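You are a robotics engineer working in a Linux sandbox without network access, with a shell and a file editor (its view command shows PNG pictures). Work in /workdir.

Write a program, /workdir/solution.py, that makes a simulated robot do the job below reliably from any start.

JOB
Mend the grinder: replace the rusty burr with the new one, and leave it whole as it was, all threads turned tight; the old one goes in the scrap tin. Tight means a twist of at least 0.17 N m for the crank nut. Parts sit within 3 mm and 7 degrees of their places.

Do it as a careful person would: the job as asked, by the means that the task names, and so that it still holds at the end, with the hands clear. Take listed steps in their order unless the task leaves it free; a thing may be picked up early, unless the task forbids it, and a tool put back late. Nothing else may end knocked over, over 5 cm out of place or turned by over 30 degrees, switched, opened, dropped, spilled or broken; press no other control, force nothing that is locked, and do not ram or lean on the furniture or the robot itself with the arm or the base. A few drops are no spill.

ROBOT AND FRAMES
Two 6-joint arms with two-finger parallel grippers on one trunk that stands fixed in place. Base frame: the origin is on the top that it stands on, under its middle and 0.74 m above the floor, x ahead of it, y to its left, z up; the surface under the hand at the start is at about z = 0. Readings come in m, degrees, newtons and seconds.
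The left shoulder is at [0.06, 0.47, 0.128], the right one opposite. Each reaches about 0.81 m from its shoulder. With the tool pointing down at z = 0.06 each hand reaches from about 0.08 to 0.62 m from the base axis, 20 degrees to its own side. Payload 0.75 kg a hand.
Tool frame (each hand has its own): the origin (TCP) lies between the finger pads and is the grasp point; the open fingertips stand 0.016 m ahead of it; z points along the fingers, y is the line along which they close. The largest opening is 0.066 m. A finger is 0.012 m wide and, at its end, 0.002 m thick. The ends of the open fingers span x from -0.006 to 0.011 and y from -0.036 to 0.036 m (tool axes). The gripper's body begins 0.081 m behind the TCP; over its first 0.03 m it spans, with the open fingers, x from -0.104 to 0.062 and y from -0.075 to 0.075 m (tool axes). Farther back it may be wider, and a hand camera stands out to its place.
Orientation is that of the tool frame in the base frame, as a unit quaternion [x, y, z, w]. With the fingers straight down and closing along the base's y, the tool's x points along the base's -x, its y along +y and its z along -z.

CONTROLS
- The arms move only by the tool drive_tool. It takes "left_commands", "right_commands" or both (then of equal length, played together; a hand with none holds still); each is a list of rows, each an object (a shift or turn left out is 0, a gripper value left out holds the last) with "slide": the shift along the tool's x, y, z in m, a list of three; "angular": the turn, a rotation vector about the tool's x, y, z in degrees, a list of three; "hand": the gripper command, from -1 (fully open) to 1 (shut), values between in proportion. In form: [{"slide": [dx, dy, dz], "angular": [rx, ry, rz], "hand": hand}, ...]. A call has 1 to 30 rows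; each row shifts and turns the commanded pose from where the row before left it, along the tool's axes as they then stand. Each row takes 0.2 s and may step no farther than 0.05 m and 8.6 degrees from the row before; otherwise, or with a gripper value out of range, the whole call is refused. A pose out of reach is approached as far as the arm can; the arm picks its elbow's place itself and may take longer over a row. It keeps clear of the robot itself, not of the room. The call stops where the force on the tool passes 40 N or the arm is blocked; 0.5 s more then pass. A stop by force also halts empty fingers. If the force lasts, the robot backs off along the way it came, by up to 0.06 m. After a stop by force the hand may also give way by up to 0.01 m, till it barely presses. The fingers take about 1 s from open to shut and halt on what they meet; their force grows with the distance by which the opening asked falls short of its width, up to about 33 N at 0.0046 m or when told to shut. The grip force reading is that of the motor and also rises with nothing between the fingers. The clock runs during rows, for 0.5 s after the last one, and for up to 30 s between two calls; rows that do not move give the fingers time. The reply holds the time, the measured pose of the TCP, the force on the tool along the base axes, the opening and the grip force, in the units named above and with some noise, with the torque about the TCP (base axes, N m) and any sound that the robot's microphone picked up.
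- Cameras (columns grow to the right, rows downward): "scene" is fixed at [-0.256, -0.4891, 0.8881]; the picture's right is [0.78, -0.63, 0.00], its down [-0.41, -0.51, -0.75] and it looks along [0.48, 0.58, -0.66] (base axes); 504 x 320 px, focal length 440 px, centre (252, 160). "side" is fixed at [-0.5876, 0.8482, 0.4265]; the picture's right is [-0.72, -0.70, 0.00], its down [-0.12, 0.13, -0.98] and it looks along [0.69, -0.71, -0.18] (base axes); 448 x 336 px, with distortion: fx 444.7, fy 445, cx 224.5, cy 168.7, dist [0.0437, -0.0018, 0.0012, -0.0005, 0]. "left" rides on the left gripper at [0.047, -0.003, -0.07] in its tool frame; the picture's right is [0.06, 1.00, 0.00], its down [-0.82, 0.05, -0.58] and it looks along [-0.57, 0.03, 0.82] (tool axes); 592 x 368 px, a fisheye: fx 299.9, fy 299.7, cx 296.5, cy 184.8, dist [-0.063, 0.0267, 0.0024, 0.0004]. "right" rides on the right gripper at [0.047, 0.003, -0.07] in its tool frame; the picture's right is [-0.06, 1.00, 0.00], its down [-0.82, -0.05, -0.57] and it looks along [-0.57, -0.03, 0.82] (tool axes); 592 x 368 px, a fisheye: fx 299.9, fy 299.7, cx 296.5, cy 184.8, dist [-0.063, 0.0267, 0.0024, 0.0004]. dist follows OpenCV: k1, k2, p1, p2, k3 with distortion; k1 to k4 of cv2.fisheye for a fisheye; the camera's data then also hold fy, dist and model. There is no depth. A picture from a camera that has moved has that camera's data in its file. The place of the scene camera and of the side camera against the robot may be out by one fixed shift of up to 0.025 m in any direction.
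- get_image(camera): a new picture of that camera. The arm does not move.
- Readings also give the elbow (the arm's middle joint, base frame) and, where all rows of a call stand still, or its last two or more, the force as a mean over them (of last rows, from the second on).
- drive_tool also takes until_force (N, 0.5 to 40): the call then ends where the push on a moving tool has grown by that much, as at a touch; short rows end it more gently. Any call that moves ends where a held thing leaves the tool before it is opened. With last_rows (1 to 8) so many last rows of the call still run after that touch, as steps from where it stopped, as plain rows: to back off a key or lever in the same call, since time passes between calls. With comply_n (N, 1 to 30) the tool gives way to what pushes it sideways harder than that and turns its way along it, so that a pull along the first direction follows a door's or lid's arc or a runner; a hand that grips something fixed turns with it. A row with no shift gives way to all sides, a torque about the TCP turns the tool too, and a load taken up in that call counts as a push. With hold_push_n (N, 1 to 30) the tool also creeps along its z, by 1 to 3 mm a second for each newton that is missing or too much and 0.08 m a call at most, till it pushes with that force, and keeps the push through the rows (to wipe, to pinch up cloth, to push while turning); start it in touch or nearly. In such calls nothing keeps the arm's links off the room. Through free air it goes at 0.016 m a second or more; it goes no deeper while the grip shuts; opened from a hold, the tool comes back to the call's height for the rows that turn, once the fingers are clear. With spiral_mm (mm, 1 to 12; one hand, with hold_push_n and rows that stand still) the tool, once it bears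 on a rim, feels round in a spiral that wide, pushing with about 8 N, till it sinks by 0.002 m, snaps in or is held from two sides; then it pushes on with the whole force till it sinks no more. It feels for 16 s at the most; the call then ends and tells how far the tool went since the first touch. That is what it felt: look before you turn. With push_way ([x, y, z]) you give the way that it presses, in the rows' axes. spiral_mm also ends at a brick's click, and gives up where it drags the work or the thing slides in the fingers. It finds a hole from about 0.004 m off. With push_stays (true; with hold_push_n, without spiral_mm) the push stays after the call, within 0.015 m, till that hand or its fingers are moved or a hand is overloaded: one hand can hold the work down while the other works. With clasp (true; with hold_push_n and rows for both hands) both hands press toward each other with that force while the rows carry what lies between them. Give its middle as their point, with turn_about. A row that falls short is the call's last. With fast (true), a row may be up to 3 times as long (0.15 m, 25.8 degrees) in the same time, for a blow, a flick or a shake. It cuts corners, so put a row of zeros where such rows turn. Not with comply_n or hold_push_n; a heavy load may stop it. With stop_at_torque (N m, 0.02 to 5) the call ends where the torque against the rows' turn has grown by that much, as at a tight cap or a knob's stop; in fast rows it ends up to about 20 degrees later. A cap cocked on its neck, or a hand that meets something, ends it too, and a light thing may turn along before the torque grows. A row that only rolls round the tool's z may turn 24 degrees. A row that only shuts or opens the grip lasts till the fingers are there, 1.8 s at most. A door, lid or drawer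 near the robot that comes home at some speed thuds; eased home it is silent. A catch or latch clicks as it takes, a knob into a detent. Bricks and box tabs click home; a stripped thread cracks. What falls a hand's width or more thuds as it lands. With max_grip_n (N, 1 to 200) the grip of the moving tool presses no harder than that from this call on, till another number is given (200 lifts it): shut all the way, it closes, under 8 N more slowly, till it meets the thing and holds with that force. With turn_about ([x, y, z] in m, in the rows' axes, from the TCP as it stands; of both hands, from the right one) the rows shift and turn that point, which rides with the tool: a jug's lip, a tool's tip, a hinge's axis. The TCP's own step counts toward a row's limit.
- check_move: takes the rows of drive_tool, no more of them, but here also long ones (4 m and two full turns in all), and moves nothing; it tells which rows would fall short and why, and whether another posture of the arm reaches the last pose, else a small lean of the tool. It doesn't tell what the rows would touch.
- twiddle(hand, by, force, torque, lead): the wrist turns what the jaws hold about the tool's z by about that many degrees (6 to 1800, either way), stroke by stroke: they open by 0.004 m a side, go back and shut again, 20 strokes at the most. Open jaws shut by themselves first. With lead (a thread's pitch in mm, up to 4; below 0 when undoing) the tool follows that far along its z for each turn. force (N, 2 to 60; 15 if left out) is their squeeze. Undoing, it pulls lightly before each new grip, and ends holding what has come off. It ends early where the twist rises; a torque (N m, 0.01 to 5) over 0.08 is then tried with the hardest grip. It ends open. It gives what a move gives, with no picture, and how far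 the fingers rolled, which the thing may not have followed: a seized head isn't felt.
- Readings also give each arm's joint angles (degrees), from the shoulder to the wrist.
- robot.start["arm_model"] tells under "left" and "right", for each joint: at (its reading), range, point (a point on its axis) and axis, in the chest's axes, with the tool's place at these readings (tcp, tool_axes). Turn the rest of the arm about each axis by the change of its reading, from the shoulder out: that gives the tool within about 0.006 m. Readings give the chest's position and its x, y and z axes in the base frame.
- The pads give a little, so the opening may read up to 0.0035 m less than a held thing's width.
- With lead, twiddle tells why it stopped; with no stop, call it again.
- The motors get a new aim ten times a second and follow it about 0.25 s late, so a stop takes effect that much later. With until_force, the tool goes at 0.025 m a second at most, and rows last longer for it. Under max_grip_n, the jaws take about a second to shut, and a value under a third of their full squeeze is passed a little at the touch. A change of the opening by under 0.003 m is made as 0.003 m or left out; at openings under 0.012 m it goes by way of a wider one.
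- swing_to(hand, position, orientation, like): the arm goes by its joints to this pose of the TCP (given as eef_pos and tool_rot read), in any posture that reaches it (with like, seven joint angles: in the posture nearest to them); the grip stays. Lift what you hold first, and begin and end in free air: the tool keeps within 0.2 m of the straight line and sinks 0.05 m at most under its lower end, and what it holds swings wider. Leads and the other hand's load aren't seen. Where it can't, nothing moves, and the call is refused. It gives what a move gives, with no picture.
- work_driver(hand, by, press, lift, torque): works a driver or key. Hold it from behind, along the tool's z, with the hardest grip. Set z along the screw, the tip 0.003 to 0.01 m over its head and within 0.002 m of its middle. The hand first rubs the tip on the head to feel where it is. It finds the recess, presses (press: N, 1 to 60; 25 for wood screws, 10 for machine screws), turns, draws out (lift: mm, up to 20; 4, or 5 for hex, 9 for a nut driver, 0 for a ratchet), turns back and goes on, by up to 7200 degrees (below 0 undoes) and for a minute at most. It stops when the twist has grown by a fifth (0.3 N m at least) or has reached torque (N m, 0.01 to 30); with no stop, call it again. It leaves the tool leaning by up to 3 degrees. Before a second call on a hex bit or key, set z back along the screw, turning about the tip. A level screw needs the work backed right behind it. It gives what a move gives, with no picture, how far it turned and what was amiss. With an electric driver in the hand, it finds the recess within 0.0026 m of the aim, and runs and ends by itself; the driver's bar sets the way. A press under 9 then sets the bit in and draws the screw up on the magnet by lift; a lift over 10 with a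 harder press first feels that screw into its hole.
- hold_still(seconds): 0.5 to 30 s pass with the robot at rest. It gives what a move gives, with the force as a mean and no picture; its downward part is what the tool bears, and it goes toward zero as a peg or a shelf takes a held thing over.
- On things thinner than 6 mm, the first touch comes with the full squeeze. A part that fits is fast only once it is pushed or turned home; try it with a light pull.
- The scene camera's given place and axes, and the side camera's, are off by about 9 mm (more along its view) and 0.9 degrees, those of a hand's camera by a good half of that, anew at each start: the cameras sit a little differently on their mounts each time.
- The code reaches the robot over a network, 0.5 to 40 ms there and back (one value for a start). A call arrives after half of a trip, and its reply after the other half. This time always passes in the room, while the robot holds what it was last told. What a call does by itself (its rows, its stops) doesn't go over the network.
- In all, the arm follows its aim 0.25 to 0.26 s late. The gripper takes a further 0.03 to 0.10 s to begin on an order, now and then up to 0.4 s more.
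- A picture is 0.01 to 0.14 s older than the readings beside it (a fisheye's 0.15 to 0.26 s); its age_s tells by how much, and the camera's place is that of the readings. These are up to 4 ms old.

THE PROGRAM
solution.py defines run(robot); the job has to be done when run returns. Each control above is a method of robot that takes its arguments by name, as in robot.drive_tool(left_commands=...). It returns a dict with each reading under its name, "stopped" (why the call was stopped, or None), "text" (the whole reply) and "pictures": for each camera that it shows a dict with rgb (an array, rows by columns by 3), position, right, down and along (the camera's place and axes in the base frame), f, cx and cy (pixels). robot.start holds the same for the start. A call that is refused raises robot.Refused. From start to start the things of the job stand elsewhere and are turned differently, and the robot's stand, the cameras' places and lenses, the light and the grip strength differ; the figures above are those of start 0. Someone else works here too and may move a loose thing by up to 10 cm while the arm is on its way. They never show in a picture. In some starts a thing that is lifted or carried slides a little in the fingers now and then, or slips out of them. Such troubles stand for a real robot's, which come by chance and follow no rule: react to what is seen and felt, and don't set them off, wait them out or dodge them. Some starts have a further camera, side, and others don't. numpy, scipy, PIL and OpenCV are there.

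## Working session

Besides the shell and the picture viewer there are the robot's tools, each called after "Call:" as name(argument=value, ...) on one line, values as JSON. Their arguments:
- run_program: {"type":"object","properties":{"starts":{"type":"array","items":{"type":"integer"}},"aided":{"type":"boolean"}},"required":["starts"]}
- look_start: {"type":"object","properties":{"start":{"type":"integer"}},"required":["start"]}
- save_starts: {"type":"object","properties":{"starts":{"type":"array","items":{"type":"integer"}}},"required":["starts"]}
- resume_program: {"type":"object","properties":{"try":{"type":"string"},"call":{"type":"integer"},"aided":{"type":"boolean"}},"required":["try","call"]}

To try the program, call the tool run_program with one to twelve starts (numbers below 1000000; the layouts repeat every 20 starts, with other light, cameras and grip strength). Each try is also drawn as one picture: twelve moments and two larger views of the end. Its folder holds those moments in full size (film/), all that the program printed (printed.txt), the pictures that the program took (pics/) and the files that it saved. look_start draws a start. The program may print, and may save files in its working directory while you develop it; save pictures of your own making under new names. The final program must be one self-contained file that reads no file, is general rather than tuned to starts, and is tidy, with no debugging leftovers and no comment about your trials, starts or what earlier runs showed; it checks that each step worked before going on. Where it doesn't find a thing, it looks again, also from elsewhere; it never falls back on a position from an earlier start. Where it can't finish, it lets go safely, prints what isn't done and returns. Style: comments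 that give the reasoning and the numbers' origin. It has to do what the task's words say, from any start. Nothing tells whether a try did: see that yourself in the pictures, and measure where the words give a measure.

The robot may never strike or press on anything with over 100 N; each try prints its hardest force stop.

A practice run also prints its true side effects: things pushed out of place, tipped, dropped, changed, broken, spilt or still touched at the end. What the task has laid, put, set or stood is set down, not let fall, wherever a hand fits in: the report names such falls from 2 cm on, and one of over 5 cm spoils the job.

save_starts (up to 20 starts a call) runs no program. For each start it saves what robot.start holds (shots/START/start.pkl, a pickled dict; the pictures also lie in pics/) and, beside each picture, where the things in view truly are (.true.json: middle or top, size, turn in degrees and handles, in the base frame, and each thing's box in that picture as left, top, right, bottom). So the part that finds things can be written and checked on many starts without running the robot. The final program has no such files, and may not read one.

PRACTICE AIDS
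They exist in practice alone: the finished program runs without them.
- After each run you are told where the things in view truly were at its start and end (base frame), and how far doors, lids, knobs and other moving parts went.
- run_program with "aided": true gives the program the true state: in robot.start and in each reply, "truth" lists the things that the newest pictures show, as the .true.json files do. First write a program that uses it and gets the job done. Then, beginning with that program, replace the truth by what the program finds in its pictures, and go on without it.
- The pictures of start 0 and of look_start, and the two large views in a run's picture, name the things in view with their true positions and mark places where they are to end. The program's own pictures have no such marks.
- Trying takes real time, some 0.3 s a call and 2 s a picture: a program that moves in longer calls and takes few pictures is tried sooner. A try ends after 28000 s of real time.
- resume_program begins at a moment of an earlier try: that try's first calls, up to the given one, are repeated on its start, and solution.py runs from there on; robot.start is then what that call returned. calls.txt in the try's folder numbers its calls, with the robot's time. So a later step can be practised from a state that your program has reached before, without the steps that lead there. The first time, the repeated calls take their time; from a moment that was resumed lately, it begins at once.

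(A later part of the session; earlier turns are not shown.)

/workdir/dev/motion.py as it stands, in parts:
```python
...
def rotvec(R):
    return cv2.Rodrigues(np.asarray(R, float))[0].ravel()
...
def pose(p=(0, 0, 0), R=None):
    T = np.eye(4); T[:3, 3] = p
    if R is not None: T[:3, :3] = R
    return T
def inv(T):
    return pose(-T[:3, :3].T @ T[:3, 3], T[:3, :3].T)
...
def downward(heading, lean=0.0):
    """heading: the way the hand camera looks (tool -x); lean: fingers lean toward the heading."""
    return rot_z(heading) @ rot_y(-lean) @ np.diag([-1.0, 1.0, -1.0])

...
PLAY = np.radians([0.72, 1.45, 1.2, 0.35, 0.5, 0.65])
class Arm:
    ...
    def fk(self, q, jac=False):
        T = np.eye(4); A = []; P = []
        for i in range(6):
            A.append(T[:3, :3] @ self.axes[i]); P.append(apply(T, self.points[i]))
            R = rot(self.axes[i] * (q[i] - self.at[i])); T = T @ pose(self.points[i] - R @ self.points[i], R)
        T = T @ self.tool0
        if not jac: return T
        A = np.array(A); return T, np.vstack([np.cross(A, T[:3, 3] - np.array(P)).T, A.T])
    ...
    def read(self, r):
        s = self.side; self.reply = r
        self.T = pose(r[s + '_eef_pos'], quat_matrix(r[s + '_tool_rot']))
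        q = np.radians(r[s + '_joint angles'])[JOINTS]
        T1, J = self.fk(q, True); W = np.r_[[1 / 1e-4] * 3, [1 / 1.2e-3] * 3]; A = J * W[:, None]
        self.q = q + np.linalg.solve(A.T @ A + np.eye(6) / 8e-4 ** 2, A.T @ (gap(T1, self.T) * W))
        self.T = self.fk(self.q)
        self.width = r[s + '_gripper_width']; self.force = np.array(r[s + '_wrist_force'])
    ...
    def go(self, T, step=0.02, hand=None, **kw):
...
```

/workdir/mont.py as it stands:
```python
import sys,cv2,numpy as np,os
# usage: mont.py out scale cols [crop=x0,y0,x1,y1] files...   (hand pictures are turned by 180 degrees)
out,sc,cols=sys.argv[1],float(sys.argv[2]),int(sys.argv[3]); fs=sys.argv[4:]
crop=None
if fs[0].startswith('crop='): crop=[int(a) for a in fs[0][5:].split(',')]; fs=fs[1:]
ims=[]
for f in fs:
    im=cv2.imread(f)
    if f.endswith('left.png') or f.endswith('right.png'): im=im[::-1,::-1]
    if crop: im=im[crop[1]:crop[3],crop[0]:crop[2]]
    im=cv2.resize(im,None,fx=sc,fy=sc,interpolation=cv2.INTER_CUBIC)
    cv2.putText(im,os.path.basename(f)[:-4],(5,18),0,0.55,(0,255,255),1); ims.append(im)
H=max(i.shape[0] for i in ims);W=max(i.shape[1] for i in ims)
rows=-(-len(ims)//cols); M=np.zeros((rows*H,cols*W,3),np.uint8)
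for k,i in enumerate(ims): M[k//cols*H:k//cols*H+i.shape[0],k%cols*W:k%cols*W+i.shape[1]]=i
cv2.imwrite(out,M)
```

Call:
run_program(starts=[0,4], aided=true)

```text
start 0: the program ran to its end; ended at 98 s after 116 calls; force stops 0; side effects: none; picture: runs/004_start0/film.png
truly, at the start (base frame, m): new burr middle [0.186, 0.257, 0.011], turned 46.0 degrees; grinder hopper middle [0.245, 0.1, 0.138], turned -90.0 degrees; grinder crank middle [0.245, 0.058, 0.189], turned -90.0 degrees; crank nut middle [0.245, 0.1, 0.188], turned -90.0 degrees; rusty burr middle [0.245, 0.1, 0.108], turned -90.0 degrees; scrap tin top [0.239, -0.068, 0.004], turned 89.0 degrees; grinder drawer middle [0.227, 0.1, 0.028], slid to 0.0 (shut 0.0, open 0.065); leaflet middle [0.469, 0.013, 0.133], turned -97.0 degrees
truly, at the end (base frame, m): new burr middle [0.186, 0.257, 0.011], turned 46.0 degrees; grinder hopper middle [0.245, 0.1, 0.138], turned -90.0 degrees; grinder crank middle [0.245, 0.058, 0.189], turned -90.0 degrees; crank nut middle [0.245, 0.1, 0.188], turned -90.0 degrees; rusty burr middle [0.245, 0.1, 0.108], turned -90.0 degrees; scrap tin top [0.239, -0.068, 0.004], turned 89.0 degrees; grinder drawer middle [0.227, 0.1, 0.028], slid to 0.0 (shut 0.0, open 0.065); scrap tin middle [0.239, -0.068, 0.013], turned 89.0 degrees; leaflet middle [0.469, 0.013, 0.133], turned -97.0 degrees
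truly, parts that move: grinder drawer slides from 0 (shut) to 65 (open) mm: 0 at the start, 0 to 0 on the way, 0 at the end
settle 0 [ 0.5 -0.3  1.4] [-0.25 -0.2  -0.09] mid [-0.25 -0.33 -0.27  0.24 -0.18 -0.09]
   settle 1 [-1.3  1.4 -3.1] [ 0.94  0.54 -0.02] mid [-0.25  0.04 -0.15  0.36  0.42 -0.07]
   settle 2 [ 0.8 -1.   3.7] [-0.96 -0.51  0.3 ] mid [-0.25 -0.45 -0.23  0.28 -0.1  -0.07]
   settle 3 [-0.5  1.1 -3.9] [0.57 0.22 0.28] mid [-0.25 -0.31  0.33  0.26 -0.19  0.22]
   settle 4 [ 0.1 -1.2  3.4] [-0.16  0.08 -0.09] mid [-0.25 -0.15 -0.51  0.26  0.38  0.12]
   settle 5 [ 0.1 -0.6 -0.8] [-0.27 -0.09 -0.1 ] mid [-0.25 -0.23 -0.26  0.28 -0.07  0.03]
view [0.265      0.13464102 0.23      ] -120 0
   settle 0 [-1.7 -1.5 -0.2] [-0.14 -0.03 -0.04] mid [ 0.05 -0.1  -0.24  0.35 -0.08  0.18]
   settle 1 [1.6 0.8 1.6] [ 0.02 -0.21  0.01] mid [-0.12 -0.1  -0.5   0.16  0.12  0.03]
   settle 2 [0.1 0.3 0.1] [-0.39 -0.17  0.01] mid [-0.19 -0.1  -0.08  0.22 -0.39 -0.03]
   settle 3 [-0.5  0.3  1.7] [ 0.09 -0.09 -0.03] mid [-0.09 -0.17 -0.32  0.1  -0.05  0.03]
   settle 4 [ 0.5 -0.4 -1.7] [ 0.    0.2  -0.06] mid [-0.21  0.01 -0.23  0.27 -0.21 -0.15]
   settle 5 [-0.6  1.6  2.5] [-0.1  -0.24  0.01] mid [-0.18 -0.46 -0.1   0.12 -0.09 -0.11]
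view [0.245 0.2   0.22 ] -90 15
   settle 0 [-0.6  1.3 -2.5] [ 0.66  0.06 -0.26] mid [-0.03  0.05 -0.13  0.11  0.01 -0.16]
   settle 1 [ 0.8 -1.3  2.9] [-0.44 -0.38  0.16] mid [ 0.04 -0.09 -0.49  0.06 -0.12  0.06]
   settle 2 [-1.   1.9 -4.1] [0.41 0.7  0.1 ] mid [-0.22  0.03  0.11  0.36 -0.04 -0.11]
   settle 3 [ 1.  -0.6  3.6] [-0.33 -0.68  0.09] mid [-0.09 -0.25 -0.25  0.02 -0.13  0.13]
   settle 4 [-0.7 -0.  -4. ] [ 0.61  0.47 -0.35] mid [ 0.    0.22 -0.05  0.03  0.01 -0.12]
   settle 5 [ 1.3 -1.5  3.9] [-0.81 -0.39  0.08] mid [-0.15 -0.01 -0.44  0.03 -0.23 -0.25]
view [0.245 0.22  0.16 ] -90 30
   settle 0 [-0.2  0.7  0. ] [-0.01 -0.23 -0.31] mid [-0.14  0.3  -0.2   0.05  0.15 -0.24]
   settle 1 [-0.1  0.   0.2] [ 0.12  0.02 -0.03] mid [-0.08  0.32 -0.29  0.05  0.15 -0.08]
view [0.185      0.20392305 0.19      ] -60 30
   settle 0 [-0.3 -1.3 -1.1] [-0.12  0.29  0.13] mid [-0.04  0.6  -0.27  0.27 -0.14  0.1 ]
   settle 1 [0.1 1.7 2.7] [-0.34 -0.31 -0.03] mid [-0.04 -0.08 -0.27  0.18  0.02 -0.03]
   settle 2 [-0.5 -1.6 -2.6] [0.24 0.6  0.06] mid [-0.11  0.54 -0.35  0.7  -0.08 -0.13]
   settle 3 [-0.1  1.3  3. ] [-0.32 -0.61  0.12] mid [ 0.22 -0.13 -0.29 -0.08  0.04  0.54]
   settle 4 [ 0.7 -2.1 -2. ] [0.51 0.26 0.04] mid [ 0.25  0.74 -0.67 -0.07  0.12  0.61]
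   settle 5 [-0.5  1.6  2.6] [-0.75 -0.1  -0.1 ] mid [ 0.25 -0.14 -0.35 -0.07 -0.09  0.11]

start 4: the program ran to its end; ended at 98 s after 115 calls; force stops 0; side effects: none; picture: runs/004_start4/film.png
truly, at the start (base frame, m): new burr middle [0.196, 0.165, 0.011], turned -137.0 degrees; grinder hopper middle [0.245, 0.0, 0.138], turned -90.0 degrees; grinder crank middle [0.245, -0.042, 0.189], turned -90.0 degrees; crank nut middle [0.245, 0.0, 0.188], turned -90.0 degrees; rusty burr middle [0.245, 0.0, 0.108], turned -90.0 degrees; scrap tin top [0.132, -0.24, 0.004], turned -128.0 degrees; grinder drawer middle [0.227, 0.0, 0.028], slid to 0.0 (shut 0.0, open 0.065); scrap tin middle [0.132, -0.24, 0.013], turned -128.0 degrees; leaflet middle [0.551, 0.066, 0.133], turned -92.0 degrees
truly, at the end (base frame, m): new burr middle [0.196, 0.165, 0.011], turned -137.0 degrees; grinder hopper middle [0.245, 0.0, 0.138], turned -90.0 degrees; grinder crank middle [0.245, -0.042, 0.189], turned -90.0 degrees; crank nut middle [0.245, 0.0, 0.188], turned -90.0 degrees; rusty burr middle [0.245, 0.0, 0.108], turned -90.0 degrees; scrap tin top [0.132, -0.24, 0.004], turned -128.0 degrees; grinder drawer middle [0.227, 0.0, 0.028], slid to 0.0 (shut 0.0, open 0.065); scrap tin middle [0.132, -0.24, 0.013], turned -128.0 degrees; leaflet middle [0.551, 0.066, 0.133], turned -92.0 degrees
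truly, parts that move: grinder drawer slides from 0 (shut) to 65 (open) mm: 0 at the start, 0 to 0 on the way, 0 at the end
.1 -1. ] [ 0.3   0.06 -0.12] mid [-0.1  -0.58  0.1   0.49 -0.26  0.04]
   settle 5 [-0.2 -0.9  1.3] [-0.13  0.06 -0.  ] mid [-0.12 -0.58 -0.05  0.5   0.09  0.02]
view [ 0.265      -0.03464102  0.23      ] 120 0
   settle 0 [-1.4 -1.  -1.1] [-0.07  0.08  0.04] mid [-0.04 -1.03  0.99  0.53 -0.8   0.07]
   settle 1 [ 1.  -0.8  0.9] [-0.43  0.05  0.04] mid [-0.13 -0.65  0.2   0.39  0.02 -0.09]
   settle 2 [ 1.   0.7 -1. ] [ 0.1   0.04 -0.11] mid [-0.23 -0.48  0.12  0.47 -0.15 -0.07]
   settle 3 [-0.8 -1.3 -0.1] [-0.22 -0.14 -0.07] mid [-0.13 -0.79  0.65  0.24 -0.23 -0.07]
   settle 4 [-0.9  0.5  1.4] [ 0.41 -0.05  0.08] mid [-0.05 -1.08  0.86  0.37 -0.54 -0.05]
   settle 5 [ 0.3 -0.1  1.4] [ 0.18 -0.12  0.03] mid [-0.07 -1.19  0.77  0.34 -0.56 -0.05]
view [ 0.245 -0.1    0.22 ] 90 15
   settle 0 [1.6 2.  1.1] [-0.35  0.18  0.26] mid [-0.16  0.15 -0.57  0.37  0.32 -0.08]
   settle 1 [ 0.2 -0.3  1.7] [ 0.39 -0.17  0.12] mid [-0.24 -0.16 -0.44  0.37  0.11 -0.33]
   settle 2 [-0.2 -0.4 -1.4] [-0.25  0.32 -0.12] mid [-0.31 -0.01 -0.4   0.5   0.29 -0.26]
   settle 3 [0.7 0.9 1.9] [ 0.34 -0.59  0.04] mid [-0.16 -0.18 -0.49  0.14 -0.05 -0.17]
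   settle 4 [-2.7 -2.3 -4.1] [-0.41  0.57  0.19] mid [-0.15 -0.37  0.45  0.48 -0.14 -0.39]
   settle 5 [1.4 0.4 0.2] [-0.06  0.13 -0.31] mid [-0.15 -0.13  0.11  0.53  0.06 -0.21]
view [ 0.245 -0.12   0.16 ] 90 30
   settle 0 [-1.6  0.9 -3.1] [-0.48  0.42  0.41] mid [-0.12  0.21 -0.19  0.64  0.09 -0.58]
   settle 1 [ 0.8 -0.3  2. ] [-0.03 -0.22 -0.39] mid [-0.06 -0.02 -0.35  0.1   0.15  0.17]
   settle 2 [ 0.6  0.3 -2.3] [ 0.04 -0.16 -0.02] mid [-0.05  0.17 -0.08  0.17 -0.41 -0.07]
   settle 3 [-0.4 -0.8  3.4] [ 0.18  0.08 -0.22] mid [-0.05 -0.29 -0.2   0.14 -0.01  0.29]
   settle 4 [ 0.7 -0.  -3.2] [-0.39 -0.    0.2 ] mid [-0.09  0.15 -0.16  0.14 -0.1   0.02]
   settle 5 [-1.8 -1.2  1.7] [0.01 0.43 0.04] mid [-0.09 -0.19 -0.16  0.41  0.5   0.06]
view [ 0.185      -0.10392305  0.19      ] 60 30
   settle 0 [ 1.  -1.3  6. ] [ 0.98  0.22 -0.02] mid [-0.56 -0.45 -0.19  1.04 -0.28 -0.75]
   settle 1 [-1.2 -1.  -6.1] [-1.42  0.18 -0.  ] mid [-0.26  0.28 -0.19  0.71  0.44 -0.45]
   settle 2 [-0.2  1.2  4.5] [ 1.15 -0.03  0.11] mid [-0.36 -0.28 -0.19  1.06 -0.18 -0.67]
   settle 3 [-0.6 -0.6 -4.9] [-1.1  -0.07  0.08] mid [-0.08  0.31 -0.19  0.58  0.25 -0.39]
   settle 4 [-1.   2.6  6.7] [ 1.27 -0.06  0.2 ] mid [ 0.01 -0.22 -0.6   0.91 -0.08 -0.54]
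   settle 5 [ 1.3 -1.6 -5.9] [-0.94 -0.02 -0.26] mid [-0.07  0.29 -0.22  0.49 -0.03 -0.23]
```

```bash
cd /workdir; cat > solution.py <<'E'
import sys,pickle; sys.path.insert(0,'/workdir/dev')
from motion import *
def run(robot):
    G=np.array([t for t in robot.start['truth'] if t['name']=='crank nut'][0]['centre']); G[2]=0
    h='left' if G[1]>0.01 or (abs(G[1])<0.01 and robot.start['left_eef_pos'][1]<0.4) else 'right'; s=1 if h=='left' else -1
    a=Arm(robot,h); H=-90*s
    a.go(pose([0.25,0.25*s,0.30],downward(H/2)))
    a.go(pose(G+[0,0.02*s,0.245],downward(H)))
    L=[]
    def cmd(tag,qs):
        rows=[];Tc=a.fk(a.qc)
        for q in qs:
            T=a.fk(q);D=inv(Tc)@T;Tc=T
            rows.append({'slide': D[:3, 3].tolist(), 'angular': np.degrees(rotvec(D[:3, :3])).tolist()})
        r=robot.drive_tool(**{h+'_commands':rows}); a.read(r); a.qc=qs[-1].copy()
        L.append((tag,np.degrees(qs),np.degrees(a.q),a.force,r['t']))
    q0=a.qc.copy(); amp=np.radians([1,1.5,1.5,1,1,1]); sg=np.array([1,1,-1,1,1,1])
    x=list(np.arange(0,1,1/12))+list(np.arange(1,-1,-1/12))+list(np.arange(-1,1.01,1/12))
    for v in x: cmd('tri',[q0+amp*sg*v])
    rng=np.random.default_rng(1)
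    for i in range(25):
        cmd('jump',[q0+amp*rng.uniform(-1,1,6)])
        if i<6: cmd('wait',[a.qc])
    for N,hold in [(10,1),(8,2),(14,2)]:
      for i in range(8):
        q1=q0+amp*rng.uniform(-1,1,6); qs=[]
        for k in range(N): qs+=[q1+sg*PLAY*(0.95 if hold==2 else 1.3)*(1-k/N*0.75)*(-1)**k]*hold
        cmd(f'dither{N}',qs+[q1])
    pickle.dump(L,open('L.pkl','wb'))
E
```

```text
(no output)
```

Call:
run_program(starts=[0,4], aided=true)

```text
start 0: the program ran to its end; ended at 176 s after 118 calls; force stops 0; side effects: none; picture: runs/005_start0/film.png
truly, at the start (base frame, m): new burr middle [0.186, 0.257, 0.011], turned 46.0 degrees; grinder hopper middle [0.245, 0.1, 0.138], turned -90.0 degrees; grinder crank middle [0.245, 0.058, 0.189], turned -90.0 degrees; crank nut middle [0.245, 0.1, 0.188], turned -90.0 degrees; rusty burr middle [0.245, 0.1, 0.108], turned -90.0 degrees; scrap tin top [0.239, -0.068, 0.004], turned 89.0 degrees; grinder drawer middle [0.227, 0.1, 0.028], slid to 0.0 (shut 0.0, open 0.065); leaflet middle [0.469, 0.013, 0.133], turned -97.0 degrees
truly, at the end (base frame, m): new burr middle [0.186, 0.257, 0.011], turned 46.0 degrees; grinder hopper middle [0.245, 0.1, 0.138], turned -90.0 degrees; grinder crank middle [0.245, 0.058, 0.189], turned -90.0 degrees; crank nut middle [0.245, 0.1, 0.188], turned -90.0 degrees; rusty burr middle [0.245, 0.1, 0.108], turned -90.0 degrees; scrap tin top [0.239, -0.068, 0.004], turned 89.0 degrees; grinder drawer middle [0.227, 0.1, 0.028], slid to 0.0 (shut 0.0, open 0.065); leaflet middle [0.469, 0.013, 0.133], turned -97.0 degrees; scrap tin middle [0.239, -0.068, 0.013], turned 89.0 degrees
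truly, parts that move: grinder drawer slides from 0 (shut) to 65 (open) mm: 0 at the start, 0 to 0 on the way, 0 at the end

start 4: the program ran to its end; ended at 177 s after 118 calls; force stops 0; side effects: none; picture: runs/005_start4/film.png
truly, at the start (base frame, m): new burr middle [0.196, 0.165, 0.011], turned -137.0 degrees; grinder hopper middle [0.245, 0.0, 0.138], turned -90.0 degrees; grinder crank middle [0.245, -0.042, 0.189], turned -90.0 degrees; crank nut middle [0.245, 0.0, 0.188], turned -90.0 degrees; rusty burr middle [0.245, 0.0, 0.108], turned -90.0 degrees; scrap tin top [0.132, -0.24, 0.004], turned -128.0 degrees; grinder drawer middle [0.227, 0.0, 0.028], slid to 0.0 (shut 0.0, open 0.065); scrap tin middle [0.132, -0.24, 0.013], turned -128.0 degrees; leaflet middle [0.551, 0.066, 0.133], turned -92.0 degrees
truly, at the end (base frame, m): new burr middle [0.196, 0.165, 0.011], turned -137.0 degrees; grinder hopper middle [0.245, 0.0, 0.138], turned -90.0 degrees; grinder crank middle [0.245, -0.042, 0.189], turned -90.0 degrees; crank nut middle [0.245, 0.0, 0.188], turned -90.0 degrees; rusty burr middle [0.245, 0.0, 0.108], turned -90.0 degrees; scrap tin top [0.132, -0.24, 0.004], turned -128.0 degrees; grinder drawer middle [0.227, 0.0, 0.028], slid to 0.0 (shut 0.0, open 0.065); leaflet middle [0.551, 0.066, 0.133], turned -92.0 degrees; scrap tin middle [0.132, -0.24, 0.013], turned -128.0 degrees
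truly, parts that move: grinder drawer slides from 0 (shut) to 65 (open) mm: 0 at the start, 0 to 0 on the way, 0 at the end
```

```bash
cd /workdir; cat > dev/plot.py <<'E'
import cv2,numpy as np
def panel(series,W=500,H=330,title=''):
    im=np.full((H,W,3),255,np.uint8)
    X=np.concatenate([np.asarray(s[0],float) for s in series]);Y=np.concatenate([np.asarray(s[1],float) for s in series])
    x0,x1,y0,y1=X.min(),X.max()+1e-9,Y.min(),Y.max()+1e-9
    f=lambda x,y:(int(45+(x-x0)/(x1-x0)*(W-55)),int(H-25-(y-y0)/(y1-y0)*(H-50)))
    for t in np.linspace(0,1,5):
        y=y0+t*(y1-y0);x=x0+t*(x1-x0)
        cv2.line(im,f(x0,y),f(x1,y),(220,220,220));cv2.line(im,f(x,y0),f(x,y1),(220,220,220))
        cv2.putText(im,f'{y:.2f}',(0,f(x0,y)[1]),0,0.38,(0,0,0));cv2.putText(im,f'{x:.2f}',(f(x,y0)[0]-25,H-8),0,0.38,(0,0,0))
    C=[(255,0,0),(0,0,255),(0,150,0),(0,150,255),(200,0,200),(100,100,0),(0,0,0)]
    for k,s in enumerate(series):
        P=[f(x,y) for x,y in zip(s[0],s[1])]
        for i,p in enumerate(P):
            cv2.circle(im,p,2,C[k%7],-1)
            if i and len(s)>2 and s[2]: cv2.line(im,P[i-1],p,C[k%7])
    cv2.putText(im,title,(50,14),0,0.45,(0,0,0)); return im
def grid(ims,cols,out):
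    ims=list(ims)+[np.zeros_like(ims[0])]*(-len(ims)%cols)
    cv2.imwrite(out,np.vstack([np.hstack(ims[i:i+cols]) for i in range(0,len(ims),cols)]))
E
python3 - <<'E'
import sys;sys.path.insert(0,'dev')
from plot import *;import pickle
np.set_printoptions(suppress=True,precision=2,linewidth=200)
ims=[]
for s in (0,4):
    L=pickle.load(open(f'runs/005_start{s}/L.pkl','rb'))
    g=lambda t:(np.array([l[1][-1] for l in L if l[0]==t]),np.array([l[2] for l in L if l[0]==t]))
    for j in range(6):
        c,q=g('tri');c2,q2=g('jump');c3,q3=g('dither14')
        ims.append(panel([(c[:,j],q[:,j],1),(c2[:,j],q2[:,j]),(c3[:,j],q3[:,j])],W=440,H=300,title=f'start {s} joint {j}'))
    for t in ['jump','dither10','dither8','dither14']:
        c,q=g(t);print(s,t,(q-c).mean(0),(q-c).std(0))
    for i,l in enumerate(L):
        if l[0]=='wait': print(l[2]-L[i-1][2])
grid(ims,4,'v/a.png')
E
```

```text
0 jump [ 0.21  0.37  0.04 -0.26  0.1   0.15] [0.28 0.6  0.43 0.18 0.18 0.21]
0 dither10 [ 0.11  0.32  0.   -0.38  0.2   0.04] [0.06 0.11 0.16 0.09 0.18 0.13]
0 dither8 [ 0.07  0.26  0.01 -0.32  0.13  0.04] [0.08 0.12 0.19 0.07 0.14 0.08]
0 dither14 [ 0.08  0.2   0.09 -0.38  0.21 -0.02] [0.09 0.11 0.15 0.1  0.11 0.13]
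[-0.02  0.   -0.   -0.01  0.   -0.01]
[ 0.02 -0.05  0.02 -0.03  0.07  0.  ]
[-0.09  0.   -0.02  0.14 -0.09  0.02]
[-0.03 -0.02 -0.   -0.    0.12  0.09]
[ 0.05 -0.01  0.01 -0.03 -0.09 -0.01]
[-0.01 -0.07 -0.   -0.    0.08 -0.  ]
4 jump [ 0.23  0.79 -0.69 -0.47  0.52  0.08] [0.31 0.72 0.46 0.16 0.27 0.22]
4 dither10 [ 0.21  0.95 -0.72 -0.55  0.48  0.01] [0.07 0.07 0.39 0.08 0.31 0.1 ]
4 dither8 [ 0.22  0.81 -0.22 -0.6   0.25  0.01] [0.07 0.15 0.3  0.05 0.27 0.09]
4 dither14 [ 0.22  0.83 -0.25 -0.51  0.18  0.09] [0.07 0.27 0.5  0.1  0.25 0.1 ]
[-0.01  0.    0.01 -0.03 -0.19 -0.05]
[ 0.01 -0.05  0.02 -0.02  0.08  0.  ]
[-0.08 -0.   -0.01  0.07 -0.03 -0.02]
[-0.01 -0.07  0.1  -0.   -0.02  0.05]
[ 0.02  0.08 -0.08  0.    0.03  0.01]
[-0.17 -0.35  0.13  0.21 -0.2   0.02]
```

View /workdir/v/a.png

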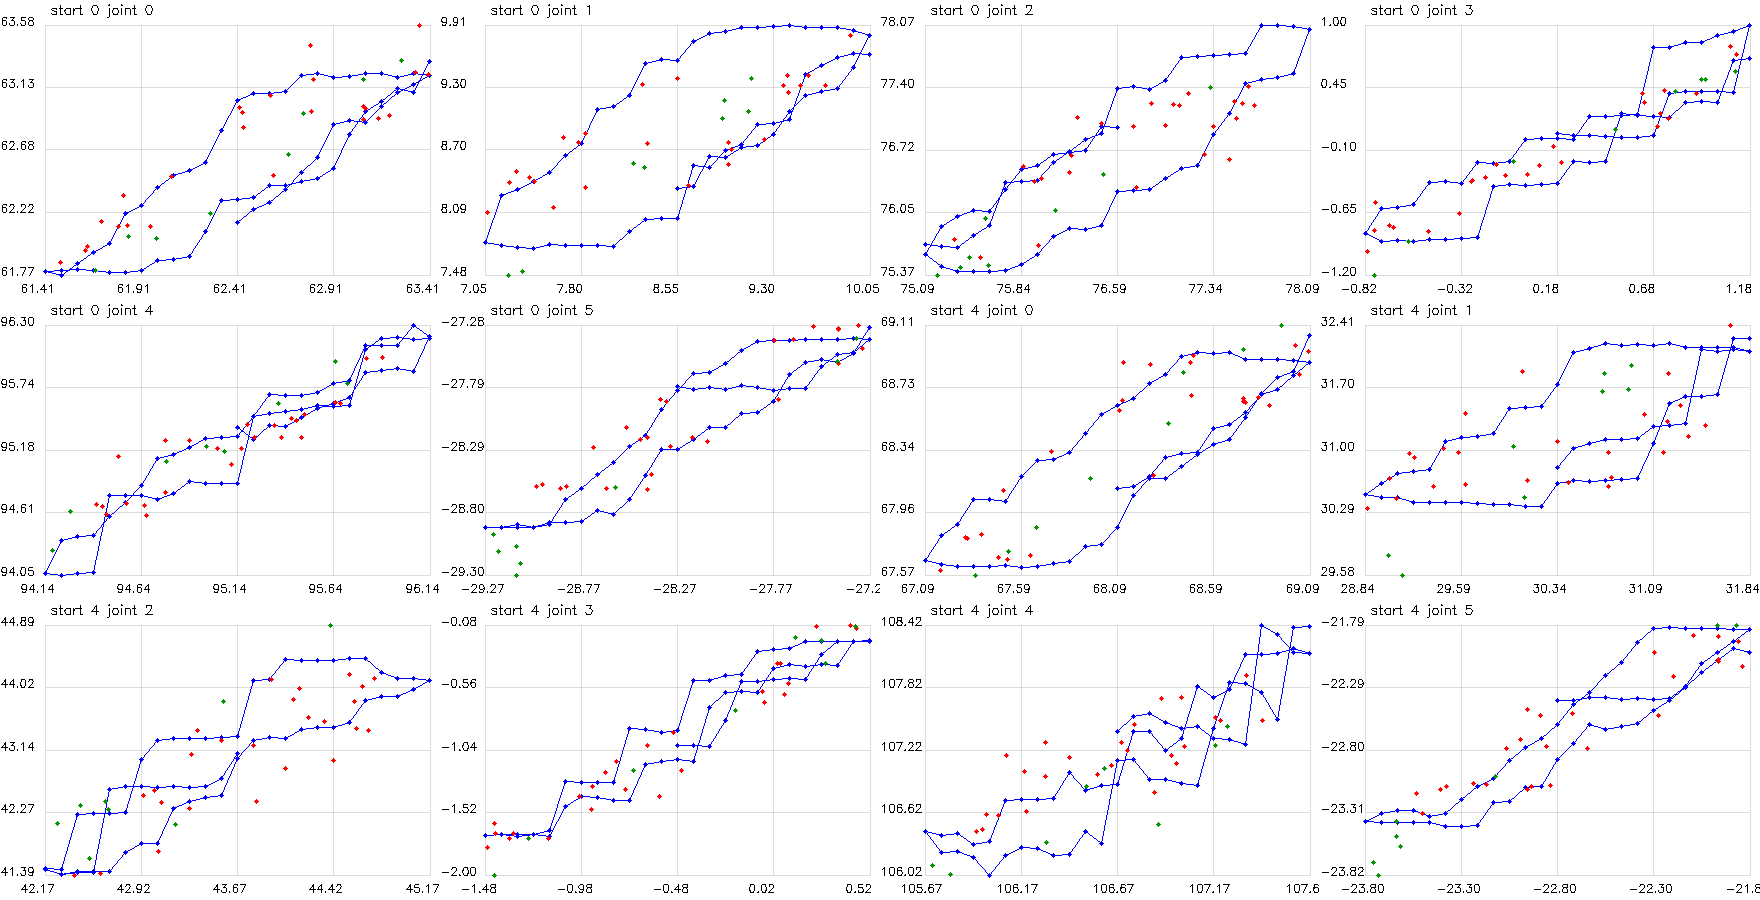

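```bash
cd /workdir; P=runs/004_start0/pics; L=($(ls $P/*_left.png)); echo ${L[@]}; python3 mont.py v/a.png 1.05 3 ${L[@]:1:18}
```

```text
runs/004_start0/pics/000_left.png runs/004_start0/pics/006_left.png runs/004_start0/pics/009_left.png runs/004_start0/pics/013_left.png runs/004_start0/pics/016_left.png runs/004_start0/pics/019_left.png runs/004_start0/pics/023_left.png runs/004_start0/pics/036_left.png runs/004_start0/pics/046_left.png runs/004_start0/pics/057_left.png runs/004_start0/pics/067_left.png runs/004_start0/pics/077_left.png runs/004_start0/pics/087_left.png runs/004_start0/pics/098_left.png runs/004_start0/pics/108_left.png runs/004_start0/pics/119_left.png runs/004_start0/pics/123_left.png runs/004_start0/pics/134_left.png
```

View /workdir/v/a.png

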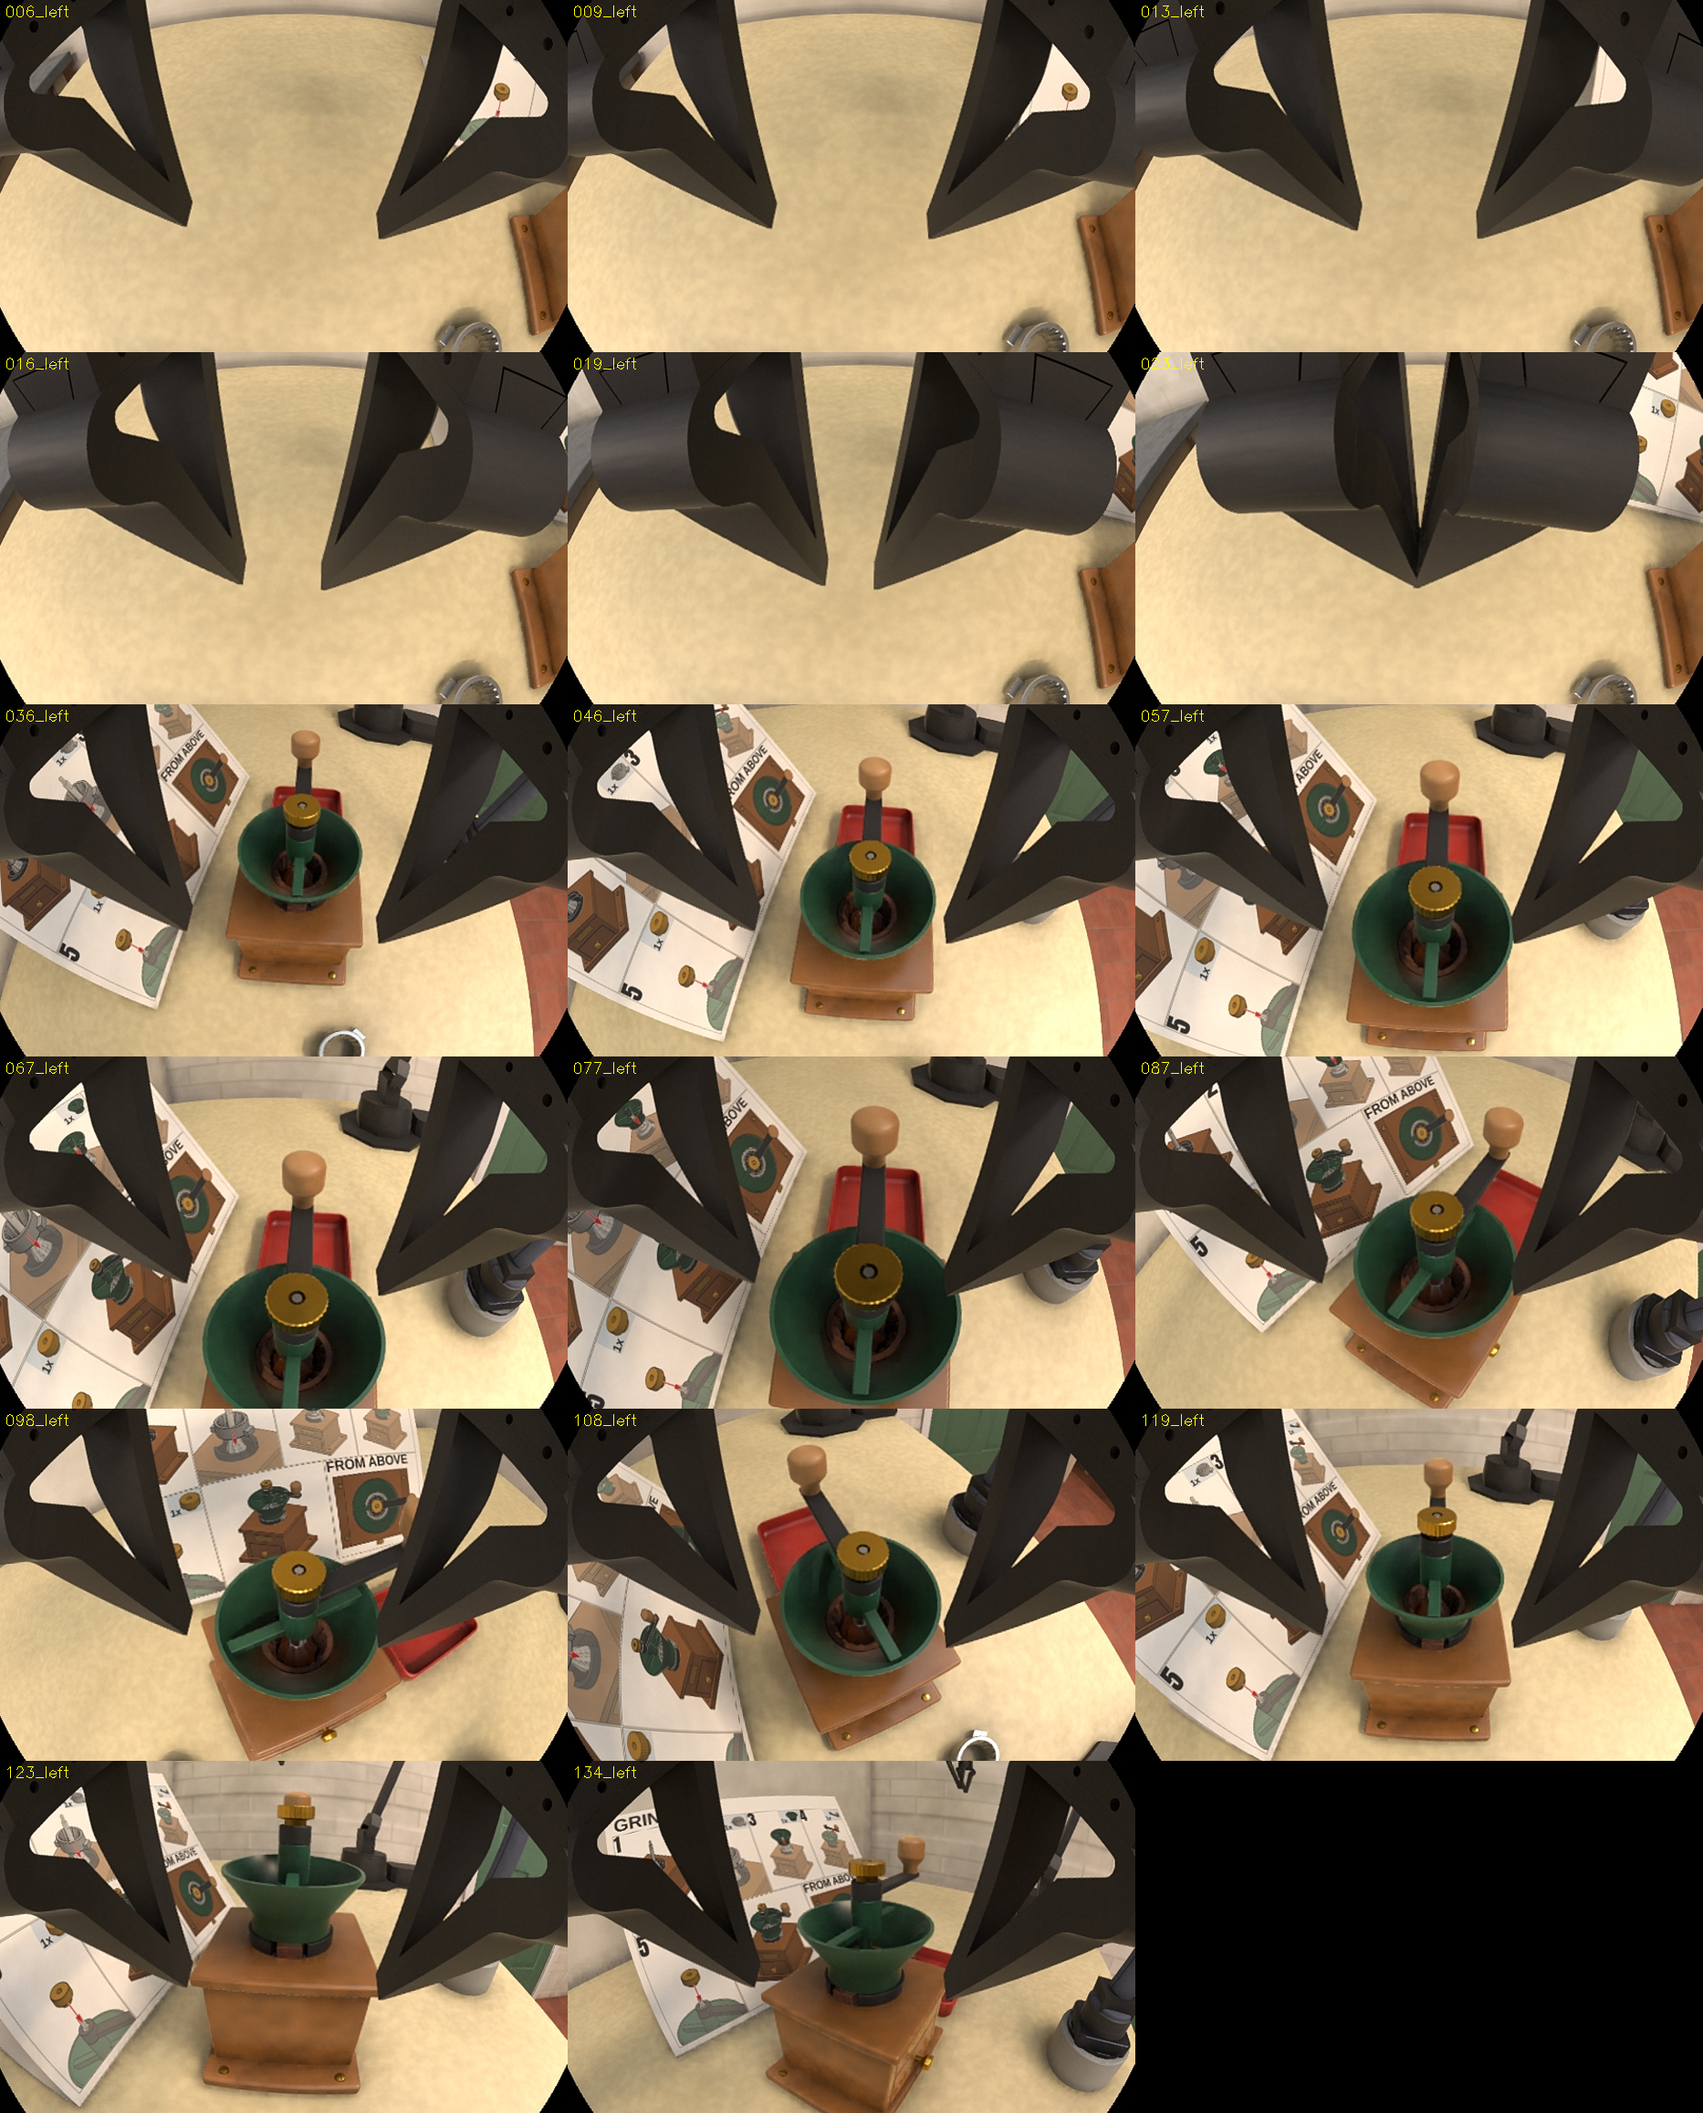

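```bash
cd /workdir; P=runs/004_start0/pics; python3 - <<'E'
import cv2,numpy as np
P='runs/004_start0/pics/'
def c(n,x0,y0,w,h,s):
    im=cv2.imread(P+n+'_left.png')[::-1,::-1][y0:y0+h,x0:x0+w]; return cv2.resize(im,None,fx=s,fy=s,interpolation=cv2.INTER_CUBIC)
a=c('123',195,15,220,250,4); b=c('134',190,50,220,250,4)
d=cv2.convertScaleAbs(c('013',170,170,220,110,4),alpha=2.2); e=c('077',205,180,220,110,4)
cv2.imwrite('v/a.png',np.vstack([np.hstack([a,b]),np.hstack([d,e])]))
E
```

```text
(no output)
```

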